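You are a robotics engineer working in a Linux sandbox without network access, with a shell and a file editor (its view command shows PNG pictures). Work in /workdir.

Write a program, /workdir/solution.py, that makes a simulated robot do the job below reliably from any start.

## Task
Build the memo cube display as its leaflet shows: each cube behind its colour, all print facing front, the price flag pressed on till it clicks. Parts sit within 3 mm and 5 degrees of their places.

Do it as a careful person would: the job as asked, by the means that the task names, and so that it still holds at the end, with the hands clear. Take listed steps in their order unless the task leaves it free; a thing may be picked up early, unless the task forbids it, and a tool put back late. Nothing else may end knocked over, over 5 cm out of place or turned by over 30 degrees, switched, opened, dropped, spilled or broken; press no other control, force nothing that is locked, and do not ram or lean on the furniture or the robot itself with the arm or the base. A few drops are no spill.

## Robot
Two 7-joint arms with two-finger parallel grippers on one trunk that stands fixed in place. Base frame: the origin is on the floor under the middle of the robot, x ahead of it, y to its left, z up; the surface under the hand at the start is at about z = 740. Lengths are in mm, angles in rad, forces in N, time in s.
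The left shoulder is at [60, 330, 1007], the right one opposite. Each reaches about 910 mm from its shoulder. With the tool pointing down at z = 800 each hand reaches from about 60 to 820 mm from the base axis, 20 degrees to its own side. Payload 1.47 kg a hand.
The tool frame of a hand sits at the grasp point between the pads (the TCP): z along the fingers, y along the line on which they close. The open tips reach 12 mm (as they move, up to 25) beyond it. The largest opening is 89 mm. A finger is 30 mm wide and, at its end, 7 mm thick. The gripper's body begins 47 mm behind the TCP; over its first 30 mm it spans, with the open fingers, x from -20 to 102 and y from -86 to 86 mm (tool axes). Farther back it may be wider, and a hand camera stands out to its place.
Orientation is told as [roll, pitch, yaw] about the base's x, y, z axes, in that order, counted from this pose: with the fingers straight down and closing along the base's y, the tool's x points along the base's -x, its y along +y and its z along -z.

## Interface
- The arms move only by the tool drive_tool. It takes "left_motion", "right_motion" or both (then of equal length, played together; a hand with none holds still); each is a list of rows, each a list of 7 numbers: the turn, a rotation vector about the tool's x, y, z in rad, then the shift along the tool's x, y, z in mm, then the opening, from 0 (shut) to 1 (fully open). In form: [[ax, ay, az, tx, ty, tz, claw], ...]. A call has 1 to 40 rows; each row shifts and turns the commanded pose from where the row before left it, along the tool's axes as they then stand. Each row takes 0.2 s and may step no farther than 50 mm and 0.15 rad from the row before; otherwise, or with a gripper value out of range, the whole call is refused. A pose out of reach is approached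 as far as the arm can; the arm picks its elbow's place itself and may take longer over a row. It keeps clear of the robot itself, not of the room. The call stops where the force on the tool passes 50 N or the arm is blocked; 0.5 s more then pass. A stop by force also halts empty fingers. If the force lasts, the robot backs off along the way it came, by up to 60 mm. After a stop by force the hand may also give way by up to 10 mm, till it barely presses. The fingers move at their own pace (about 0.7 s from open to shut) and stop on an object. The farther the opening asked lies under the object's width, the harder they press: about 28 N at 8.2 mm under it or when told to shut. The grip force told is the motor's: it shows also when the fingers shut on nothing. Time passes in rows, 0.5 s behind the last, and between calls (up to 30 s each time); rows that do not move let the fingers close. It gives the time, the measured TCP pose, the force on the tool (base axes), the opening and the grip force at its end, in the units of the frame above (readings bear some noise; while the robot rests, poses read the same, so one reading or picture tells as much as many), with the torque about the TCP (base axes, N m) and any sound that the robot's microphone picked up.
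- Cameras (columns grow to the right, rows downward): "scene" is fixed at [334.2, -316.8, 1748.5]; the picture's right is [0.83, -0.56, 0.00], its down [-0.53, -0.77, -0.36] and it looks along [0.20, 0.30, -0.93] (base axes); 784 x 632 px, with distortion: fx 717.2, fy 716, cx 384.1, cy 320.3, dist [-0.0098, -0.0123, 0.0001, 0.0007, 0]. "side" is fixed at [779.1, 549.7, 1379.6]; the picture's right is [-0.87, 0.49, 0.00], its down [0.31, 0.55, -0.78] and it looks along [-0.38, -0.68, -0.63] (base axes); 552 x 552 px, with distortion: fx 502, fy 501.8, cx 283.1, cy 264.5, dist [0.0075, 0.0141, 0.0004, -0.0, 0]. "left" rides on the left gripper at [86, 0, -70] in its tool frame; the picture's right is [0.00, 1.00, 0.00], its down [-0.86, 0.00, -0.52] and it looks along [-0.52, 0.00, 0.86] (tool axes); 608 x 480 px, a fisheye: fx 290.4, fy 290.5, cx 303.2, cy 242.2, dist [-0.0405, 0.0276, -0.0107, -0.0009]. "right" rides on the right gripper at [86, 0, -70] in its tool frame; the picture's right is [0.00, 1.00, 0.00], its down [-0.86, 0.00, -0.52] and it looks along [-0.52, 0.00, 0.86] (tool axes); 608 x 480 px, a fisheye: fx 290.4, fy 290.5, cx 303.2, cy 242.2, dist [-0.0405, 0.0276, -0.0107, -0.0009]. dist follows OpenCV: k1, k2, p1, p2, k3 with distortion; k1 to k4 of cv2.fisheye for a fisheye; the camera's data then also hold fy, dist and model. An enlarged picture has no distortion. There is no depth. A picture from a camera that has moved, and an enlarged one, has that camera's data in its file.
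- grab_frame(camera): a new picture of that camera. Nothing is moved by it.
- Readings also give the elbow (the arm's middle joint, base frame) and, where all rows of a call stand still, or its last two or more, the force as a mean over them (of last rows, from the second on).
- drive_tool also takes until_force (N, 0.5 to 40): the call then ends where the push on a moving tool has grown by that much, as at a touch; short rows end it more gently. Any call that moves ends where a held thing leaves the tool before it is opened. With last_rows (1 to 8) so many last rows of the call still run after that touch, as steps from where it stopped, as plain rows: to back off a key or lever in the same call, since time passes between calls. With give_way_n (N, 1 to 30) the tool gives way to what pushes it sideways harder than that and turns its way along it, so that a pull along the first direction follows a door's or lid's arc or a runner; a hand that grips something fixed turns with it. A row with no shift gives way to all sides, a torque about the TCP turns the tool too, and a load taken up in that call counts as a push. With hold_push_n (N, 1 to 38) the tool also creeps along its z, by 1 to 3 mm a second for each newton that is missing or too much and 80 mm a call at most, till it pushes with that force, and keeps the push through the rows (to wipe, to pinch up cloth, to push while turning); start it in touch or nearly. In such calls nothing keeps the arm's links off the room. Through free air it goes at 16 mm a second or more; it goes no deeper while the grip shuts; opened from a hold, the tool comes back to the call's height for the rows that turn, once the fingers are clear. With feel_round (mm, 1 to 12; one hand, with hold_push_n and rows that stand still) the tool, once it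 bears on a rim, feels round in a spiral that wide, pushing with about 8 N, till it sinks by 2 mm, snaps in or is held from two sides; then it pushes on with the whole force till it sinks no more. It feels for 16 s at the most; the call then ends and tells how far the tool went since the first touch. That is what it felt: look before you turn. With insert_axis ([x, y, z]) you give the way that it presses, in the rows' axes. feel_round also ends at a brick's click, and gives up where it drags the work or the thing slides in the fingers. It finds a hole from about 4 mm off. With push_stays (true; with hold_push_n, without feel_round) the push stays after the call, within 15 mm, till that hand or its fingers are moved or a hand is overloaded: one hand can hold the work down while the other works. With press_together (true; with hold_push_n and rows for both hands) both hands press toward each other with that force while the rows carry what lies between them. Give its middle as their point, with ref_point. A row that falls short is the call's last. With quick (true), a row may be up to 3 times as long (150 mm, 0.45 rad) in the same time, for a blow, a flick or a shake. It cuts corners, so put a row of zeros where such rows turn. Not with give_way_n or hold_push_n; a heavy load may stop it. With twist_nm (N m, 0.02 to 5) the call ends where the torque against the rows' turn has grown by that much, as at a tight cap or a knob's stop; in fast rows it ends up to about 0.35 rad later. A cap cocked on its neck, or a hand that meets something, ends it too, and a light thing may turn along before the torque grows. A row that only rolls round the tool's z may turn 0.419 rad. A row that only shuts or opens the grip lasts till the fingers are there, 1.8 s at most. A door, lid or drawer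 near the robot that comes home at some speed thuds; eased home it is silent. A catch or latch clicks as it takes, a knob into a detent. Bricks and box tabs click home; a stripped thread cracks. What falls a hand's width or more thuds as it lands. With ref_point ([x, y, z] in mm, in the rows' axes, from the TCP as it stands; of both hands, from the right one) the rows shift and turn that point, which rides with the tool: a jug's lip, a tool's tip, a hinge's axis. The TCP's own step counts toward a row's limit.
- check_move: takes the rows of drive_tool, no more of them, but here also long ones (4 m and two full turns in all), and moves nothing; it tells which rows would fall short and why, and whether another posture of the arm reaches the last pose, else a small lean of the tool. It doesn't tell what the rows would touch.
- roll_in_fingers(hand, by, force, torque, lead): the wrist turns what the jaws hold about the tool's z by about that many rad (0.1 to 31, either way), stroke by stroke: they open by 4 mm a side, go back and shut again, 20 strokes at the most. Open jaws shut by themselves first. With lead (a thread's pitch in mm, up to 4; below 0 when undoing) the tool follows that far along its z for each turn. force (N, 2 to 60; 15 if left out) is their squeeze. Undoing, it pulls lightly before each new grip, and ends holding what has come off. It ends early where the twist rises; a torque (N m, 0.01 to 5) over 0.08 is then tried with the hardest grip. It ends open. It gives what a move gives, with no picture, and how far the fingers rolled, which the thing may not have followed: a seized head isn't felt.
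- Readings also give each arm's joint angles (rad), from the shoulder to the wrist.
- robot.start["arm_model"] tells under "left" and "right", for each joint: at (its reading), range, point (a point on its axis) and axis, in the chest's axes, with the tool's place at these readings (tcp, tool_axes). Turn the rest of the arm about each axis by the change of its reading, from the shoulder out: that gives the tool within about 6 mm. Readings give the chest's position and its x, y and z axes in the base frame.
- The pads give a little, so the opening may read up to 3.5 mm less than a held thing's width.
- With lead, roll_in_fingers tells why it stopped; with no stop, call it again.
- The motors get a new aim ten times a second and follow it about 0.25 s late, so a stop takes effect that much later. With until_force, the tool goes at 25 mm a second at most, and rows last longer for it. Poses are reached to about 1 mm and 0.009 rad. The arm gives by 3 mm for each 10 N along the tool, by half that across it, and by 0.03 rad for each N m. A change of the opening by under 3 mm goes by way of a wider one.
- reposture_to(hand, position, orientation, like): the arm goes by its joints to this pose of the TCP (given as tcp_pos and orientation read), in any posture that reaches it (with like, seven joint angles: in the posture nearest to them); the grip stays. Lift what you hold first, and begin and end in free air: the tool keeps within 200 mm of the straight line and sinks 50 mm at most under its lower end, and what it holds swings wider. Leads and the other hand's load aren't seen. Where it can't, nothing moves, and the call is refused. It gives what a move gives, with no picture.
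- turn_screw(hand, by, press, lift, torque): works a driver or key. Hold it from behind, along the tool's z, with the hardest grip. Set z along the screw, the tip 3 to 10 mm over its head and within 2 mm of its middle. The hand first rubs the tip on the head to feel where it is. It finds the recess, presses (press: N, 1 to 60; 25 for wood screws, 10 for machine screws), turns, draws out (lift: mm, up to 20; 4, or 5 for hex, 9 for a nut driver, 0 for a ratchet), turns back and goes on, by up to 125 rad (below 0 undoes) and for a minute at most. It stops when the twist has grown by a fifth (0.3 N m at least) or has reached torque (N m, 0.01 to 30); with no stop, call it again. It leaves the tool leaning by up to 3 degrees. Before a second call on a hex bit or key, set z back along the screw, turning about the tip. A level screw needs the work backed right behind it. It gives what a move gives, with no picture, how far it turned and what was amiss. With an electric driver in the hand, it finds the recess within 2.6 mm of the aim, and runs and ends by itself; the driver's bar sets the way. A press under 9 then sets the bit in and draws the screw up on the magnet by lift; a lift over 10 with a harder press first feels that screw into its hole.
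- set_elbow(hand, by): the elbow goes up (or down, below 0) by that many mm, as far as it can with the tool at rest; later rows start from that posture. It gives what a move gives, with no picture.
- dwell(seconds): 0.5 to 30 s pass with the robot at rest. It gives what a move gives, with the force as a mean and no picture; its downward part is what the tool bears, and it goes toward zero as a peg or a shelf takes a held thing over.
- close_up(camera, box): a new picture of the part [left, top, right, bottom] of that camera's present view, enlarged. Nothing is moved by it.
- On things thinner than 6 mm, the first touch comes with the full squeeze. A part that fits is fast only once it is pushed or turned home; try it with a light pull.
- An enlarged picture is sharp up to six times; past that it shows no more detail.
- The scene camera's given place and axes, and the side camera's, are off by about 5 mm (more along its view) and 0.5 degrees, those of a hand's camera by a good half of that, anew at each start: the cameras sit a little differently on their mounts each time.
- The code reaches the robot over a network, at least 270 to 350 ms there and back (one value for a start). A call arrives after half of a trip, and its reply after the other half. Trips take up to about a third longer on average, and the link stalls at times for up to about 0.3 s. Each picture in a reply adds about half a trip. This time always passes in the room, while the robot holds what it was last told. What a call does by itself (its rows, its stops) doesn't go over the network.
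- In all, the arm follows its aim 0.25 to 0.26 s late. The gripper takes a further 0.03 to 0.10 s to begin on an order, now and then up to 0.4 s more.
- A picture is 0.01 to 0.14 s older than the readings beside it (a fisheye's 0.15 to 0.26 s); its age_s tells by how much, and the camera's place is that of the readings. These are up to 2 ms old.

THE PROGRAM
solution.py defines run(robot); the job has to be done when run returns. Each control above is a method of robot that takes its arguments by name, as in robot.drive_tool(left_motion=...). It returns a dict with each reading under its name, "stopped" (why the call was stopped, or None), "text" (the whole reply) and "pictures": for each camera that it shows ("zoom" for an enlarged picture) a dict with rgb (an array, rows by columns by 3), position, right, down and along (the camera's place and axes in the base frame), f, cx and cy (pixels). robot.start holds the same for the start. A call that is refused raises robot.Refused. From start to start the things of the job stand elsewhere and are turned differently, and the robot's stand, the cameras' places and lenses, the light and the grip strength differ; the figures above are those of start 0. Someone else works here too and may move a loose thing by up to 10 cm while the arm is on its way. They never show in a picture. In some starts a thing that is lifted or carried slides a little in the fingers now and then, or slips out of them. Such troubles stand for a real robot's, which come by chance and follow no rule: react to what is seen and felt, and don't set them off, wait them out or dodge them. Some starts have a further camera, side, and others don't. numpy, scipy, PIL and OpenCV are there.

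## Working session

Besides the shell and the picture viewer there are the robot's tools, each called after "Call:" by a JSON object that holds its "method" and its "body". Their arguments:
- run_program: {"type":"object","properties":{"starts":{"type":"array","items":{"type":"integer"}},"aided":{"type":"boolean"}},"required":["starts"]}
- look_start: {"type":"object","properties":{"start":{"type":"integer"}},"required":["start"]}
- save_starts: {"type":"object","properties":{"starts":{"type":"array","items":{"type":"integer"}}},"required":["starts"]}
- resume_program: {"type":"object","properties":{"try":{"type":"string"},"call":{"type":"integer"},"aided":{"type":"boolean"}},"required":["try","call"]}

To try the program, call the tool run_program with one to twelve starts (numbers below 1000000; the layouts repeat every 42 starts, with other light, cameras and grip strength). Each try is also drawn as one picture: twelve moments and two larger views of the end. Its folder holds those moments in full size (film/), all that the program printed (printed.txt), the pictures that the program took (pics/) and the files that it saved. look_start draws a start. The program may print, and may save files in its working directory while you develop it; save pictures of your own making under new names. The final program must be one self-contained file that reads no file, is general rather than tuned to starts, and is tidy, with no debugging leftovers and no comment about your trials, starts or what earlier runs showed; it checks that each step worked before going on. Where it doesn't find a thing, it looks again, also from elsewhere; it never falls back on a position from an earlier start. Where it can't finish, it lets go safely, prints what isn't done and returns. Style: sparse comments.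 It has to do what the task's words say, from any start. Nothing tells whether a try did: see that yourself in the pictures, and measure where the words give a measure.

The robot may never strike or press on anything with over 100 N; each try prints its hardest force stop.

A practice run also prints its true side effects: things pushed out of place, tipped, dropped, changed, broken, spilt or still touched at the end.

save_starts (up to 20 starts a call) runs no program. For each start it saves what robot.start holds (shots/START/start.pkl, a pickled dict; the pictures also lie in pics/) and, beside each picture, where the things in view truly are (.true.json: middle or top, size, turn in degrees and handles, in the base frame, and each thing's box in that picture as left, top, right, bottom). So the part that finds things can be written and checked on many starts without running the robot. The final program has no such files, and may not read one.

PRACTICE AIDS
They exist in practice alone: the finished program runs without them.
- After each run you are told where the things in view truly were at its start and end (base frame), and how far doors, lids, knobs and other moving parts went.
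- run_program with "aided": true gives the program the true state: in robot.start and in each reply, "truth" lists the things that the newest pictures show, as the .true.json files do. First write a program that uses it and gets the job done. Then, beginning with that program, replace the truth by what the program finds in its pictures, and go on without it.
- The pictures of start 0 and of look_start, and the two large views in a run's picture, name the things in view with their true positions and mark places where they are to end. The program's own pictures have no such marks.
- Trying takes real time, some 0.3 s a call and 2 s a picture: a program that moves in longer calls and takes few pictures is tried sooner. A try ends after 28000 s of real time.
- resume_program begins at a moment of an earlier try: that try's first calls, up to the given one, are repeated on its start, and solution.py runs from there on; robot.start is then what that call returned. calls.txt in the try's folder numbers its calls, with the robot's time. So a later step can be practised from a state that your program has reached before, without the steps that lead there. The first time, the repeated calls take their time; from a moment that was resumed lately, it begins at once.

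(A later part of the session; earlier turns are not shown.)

```bash
cd /workdir && sed -n 1800,1841p solution.py; for s in 263 269 273 274 264; do echo == $s; tail -42 runs/045_start$s/calls.txt | cut -c1-60 | awk '{printf "%s | ", $0} END {print ""}' | cut -c1-1500; done
```

```text
                raise Trouble(f'the {shape.name} did not go in')

    def click(self, arm, goal, force):
        """Presses the flag on, holding it over its place against the arm's give, till it snaps."""
        place = arm.pose
        for _ in range(16):
            if self.rig.snaps > self.snaps or arm.reading('ft_force')[2] > force:
                break
            arm.line(shift(*(place - arm.pose)[:2, 3], -2.5) @ arm.aim)
            if (inv(goal) @ arm.carried)[2, 3] < -5 and arm.reading('ft_force')[2] < 3:
                raise Trouble('the price flag missed the tab')
        arm.line(raised(place, arm.pose[2, 3] - place[2, 3]))

    def board_in(self, views, shape, others=()):
        """The pose of the header board, which may lean in its slot."""
        board = self.base @ SEATS[HEADER]
        others = [*(thing for thing in self.display() if thing[0] is not HEADER), *others]
        tries = [search(shape, board, views, (2, 0, 0, 5, 0, 0), others)]
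        tries += [board @ turn(lean) for lean in (-0.035, 0, 0.035)]
        T, support = best_fit(fit(shape, T, views, (1, 0.5, 0.5, 4, 0.3, 0.5), others) for T in tries)
        if support < 0.36:
            raise Trouble('the header board is not seen in its slot')
        return T

    def straighten(self, arm, watcher):
        """Lets go of the flag with the board upright, and takes hold again while it leans."""
        lean = 0.0
        for attempt in range(4):
            tool = self.base @ shift(y=-lean) @ SEATS[FLAG] @ inv(arm.held)
            if attempt:
                arm.opening = 26.0
                arm.line(raised(tool, 60))
                arm.feel(raised(tool, 8), 4.0)
                arm.grip(0.0)
            arm.settle(raised(tool, arm.pose[2, 3] - tool[2, 3]), [(0, 0, 0)])
            self.release(arm)
            board = self.board_in(self.views_of_base(arm, watcher, FLAG, self.base @ SEATS[FLAG]), SIGN)
            off = apply(inv(self.base) @ board, (0, 0, HEADER_TOP + 32))[1] - HEADER_Y
            if abs(off) < 1.8:
                break
            lean += 0.7 * np.sign(off)

== 263
402 707.3 s grab_frame | 403 707.8 s close_up | 404 710.1 s drive_tool | 405 710.4 s grab_frame | 406 710.9 s close_up | 407 711.5 s grab_frame | 408 718.7 s drive_tool | 409 719.0 s close_up | 410 721.3 s drive_tool | 411 722.5 s drive_tool | 412 723.5 s drive_tool | 413 724.5 s drive_tool | 414 725.5 s drive_tool | 415 730.1 s drive_tool | 416 730.4 s close_up | 417 731.8 s drive_tool | 418 733.9 s drive_tool | 419 738.1 s drive_tool | 420 744.9 s drive_tool | 421 745.2 s close_up | 422 745.8 s close_up | 423 746.4 s close_up | 424 748.6 s drive_tool | 425 749.8 s drive_tool | 426 750.8 s drive_tool | 427 752.2 s drive_tool | 428 755.2 s drive_tool | 429 756.2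 s drive_tool | 430 757.2 s drive_tool | 431 758.3 s drive_tool | 432 759.5 s drive_tool | 433 760.5 s drive_tool | 434 761.7 s drive_tool | 435 763.3 s drive_tool | 436 763.6 s close_up | 437 764.2 s close_up | 438 765.7 s drive_tool | 439 766.7 s drive_tool | 440 773.5 s drive_tool | 441 776.9 s drive_tool | 442 777.9 s drive_tool | 443 783.0 s reposture_to | 
== 269
389 711.1 s drive_tool | 390 712.2 s drive_tool | 391 716.8 s drive_tool | 392 717.3 s close_up | 393 718.8 s drive_tool | 394 720.6 s drive_tool | 395 724.7 s drive_tool | 396 726.0 s set_elbow | 397 729.7 s drive_tool | 398 730.0 s close_up | 399 730.9 s close_up | 400 731.5 s close_up | 401 733.7 s drive_tool | 402 735.0 s drive_tool | 403 736.1 s drive_tool | 404 737.1 s drive_tool | 405 738.2 s drive_tool | 406 739.7 s drive_tool | 407 741.5 s drive_tool | 408 742.9 s drive_tool | 409 744.7 s drive_tool | 410 746.2 s drive_tool | 411 748.0 s drive_tool | 412 749.5 s drive_tool | 413 751.1 s drive_tool | 414 752.6 s drive_tool | 415 754.4 s drive_tool | 416 755.9 s drive_tool | 417 757.8 s drive_tool | 418 759.2 s drive_tool | 419 762.4 s drive_tool | 420 763.5 s drive_tool | 421 764.7 s drive_tool | 422 765.8 s drive_tool | 423 767.1 s drive_tool | 424 768.8 s drive_tool | 425 769.1 s close_up | 426 769.7 s close_up | 427 771.4 s drive_tool | 428 772.4 s drive_tool | 429 776.1 s drive_tool | 430 779.5 s drive_tool | 
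== 273
409 746.4 s drive_tool | 410 747.5 s drive_tool | 411 752.1 s drive_tool | 412 752.4 s close_up | 413 753.9 s drive_tool | 414 756.1 s drive_tool | 415 761.2 s drive_tool | 416 767.6 s drive_tool | 417 768.0 s close_up | 418 768.8 s close_up | 419 769.5 s close_up | 420 771.8 s drive_tool | 421 773.0 s drive_tool | 422 774.0 s drive_tool | 423 775.1 s drive_tool | 424 776.1 s drive_tool | 425 777.5 s drive_tool | 426 779.1 s drive_tool | 427 780.6 s drive_tool | 428 782.3 s drive_tool | 429 783.8 s drive_tool | 430 785.7 s drive_tool | 431 787.1 s drive_tool | 432 788.9 s drive_tool | 433 790.4 s drive_tool | 434 792.1 s drive_tool | 435 793.6 s drive_tool | 436 795.5 s drive_tool | 437 796.9 s drive_tool | 438 800.0 s drive_tool | 439 801.0 s drive_tool | 440 802.0 s drive_tool | 441 803.2 s drive_tool | 442 804.2 s drive_tool | 443 805.5 s drive_tool | 444 807.2 s drive_tool | 445 807.5 s close_up | 446 808.1 s close_up | 447 809.8 s drive_tool | 448 810.8 s drive_tool | 449 817.2 s drive_tool | 450 821.5 s drive_tool | 
== 274
451 874.0 s set_elbow | 452 882.4 s drive_tool | 453 882.7 s grab_frame | 454 883.2 s close_up | 455 885.7 s drive_tool | 456 886.0 s grab_frame | 457 886.5 s close_up | 458 887.1 s grab_frame | 459 890.0 s drive_tool | 460 890.3 s close_up | 461 892.7 s drive_tool | 462 894.0 s drive_tool | 463 895.1 s drive_tool | 464 899.7 s drive_tool | 465 900.0 s close_up | 466 901.4 s drive_tool | 467 903.2 s drive_tool | 468 907.7 s drive_tool | 469 909.1 s set_elbow | 470 916.7 s drive_tool | 471 917.0 s close_up | 472 917.8 s close_up | 473 918.4 s close_up | 474 920.6 s drive_tool | 475 921.9 s drive_tool | 476 922.9 s drive_tool | 477 924.0 s drive_tool | 478 925.0 s drive_tool | 479 926.4 s drive_tool | 480 929.4 s drive_tool | 481 930.4 s drive_tool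 | 482 931.4 s drive_tool | 483 932.6 s drive_tool | 484 934.0 s drive_tool | 485 935.7 s drive_tool | 486 936.0 s close_up | 487 936.6 s close_up | 488 938.2 s drive_tool | 489 939.3 s drive_tool | 490 940.5 s set_elbow | 491 948.2 s drive_tool | 492 952.5 s drive_tool | 
== 264
369 649.1 s drive_tool | 370 649.4 s grab_frame | 371 649.8 s close_up | 372 652.1 s drive_tool | 373 652.4 s grab_frame | 374 652.8 s close_up | 375 653.4 s grab_frame | 376 660.5 s drive_tool | 377 660.8 s close_up | 378 663.1 s drive_tool | 379 664.3 s drive_tool | 380 665.3 s drive_tool | 381 669.9 s drive_tool | 382 670.1 s close_up | 383 671.5 s drive_tool | 384 673.5 s drive_tool | 385 677.3 s drive_tool | 386 678.5 s set_elbow | 387 685.0 s drive_tool | 388 685.3 s close_up | 389 685.8 s close_up | 390 686.3 s close_up | 391 688.5 s drive_tool | 392 689.7 s drive_tool | 393 690.6 s drive_tool | 394 691.6 s drive_tool | 395 693.0 s drive_tool | 396 695.9 s drive_tool | 397 696.9 s drive_tool | 398 697.9 s drive_tool | 399 698.9 s drive_tool | 400 700.0 s drive_tool | 401 701.0 s drive_tool | 402 702.0 s drive_tool | 403 703.1 s drive_tool | 404 704.7 s drive_tool | 405 705.0 s close_up | 406 705.5 s close_up | 407 707.1 s drive_tool | 408 708.0 s drive_tool | 409 714.4 s drive_tool | 410 718.4 s drive_tool | 
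```

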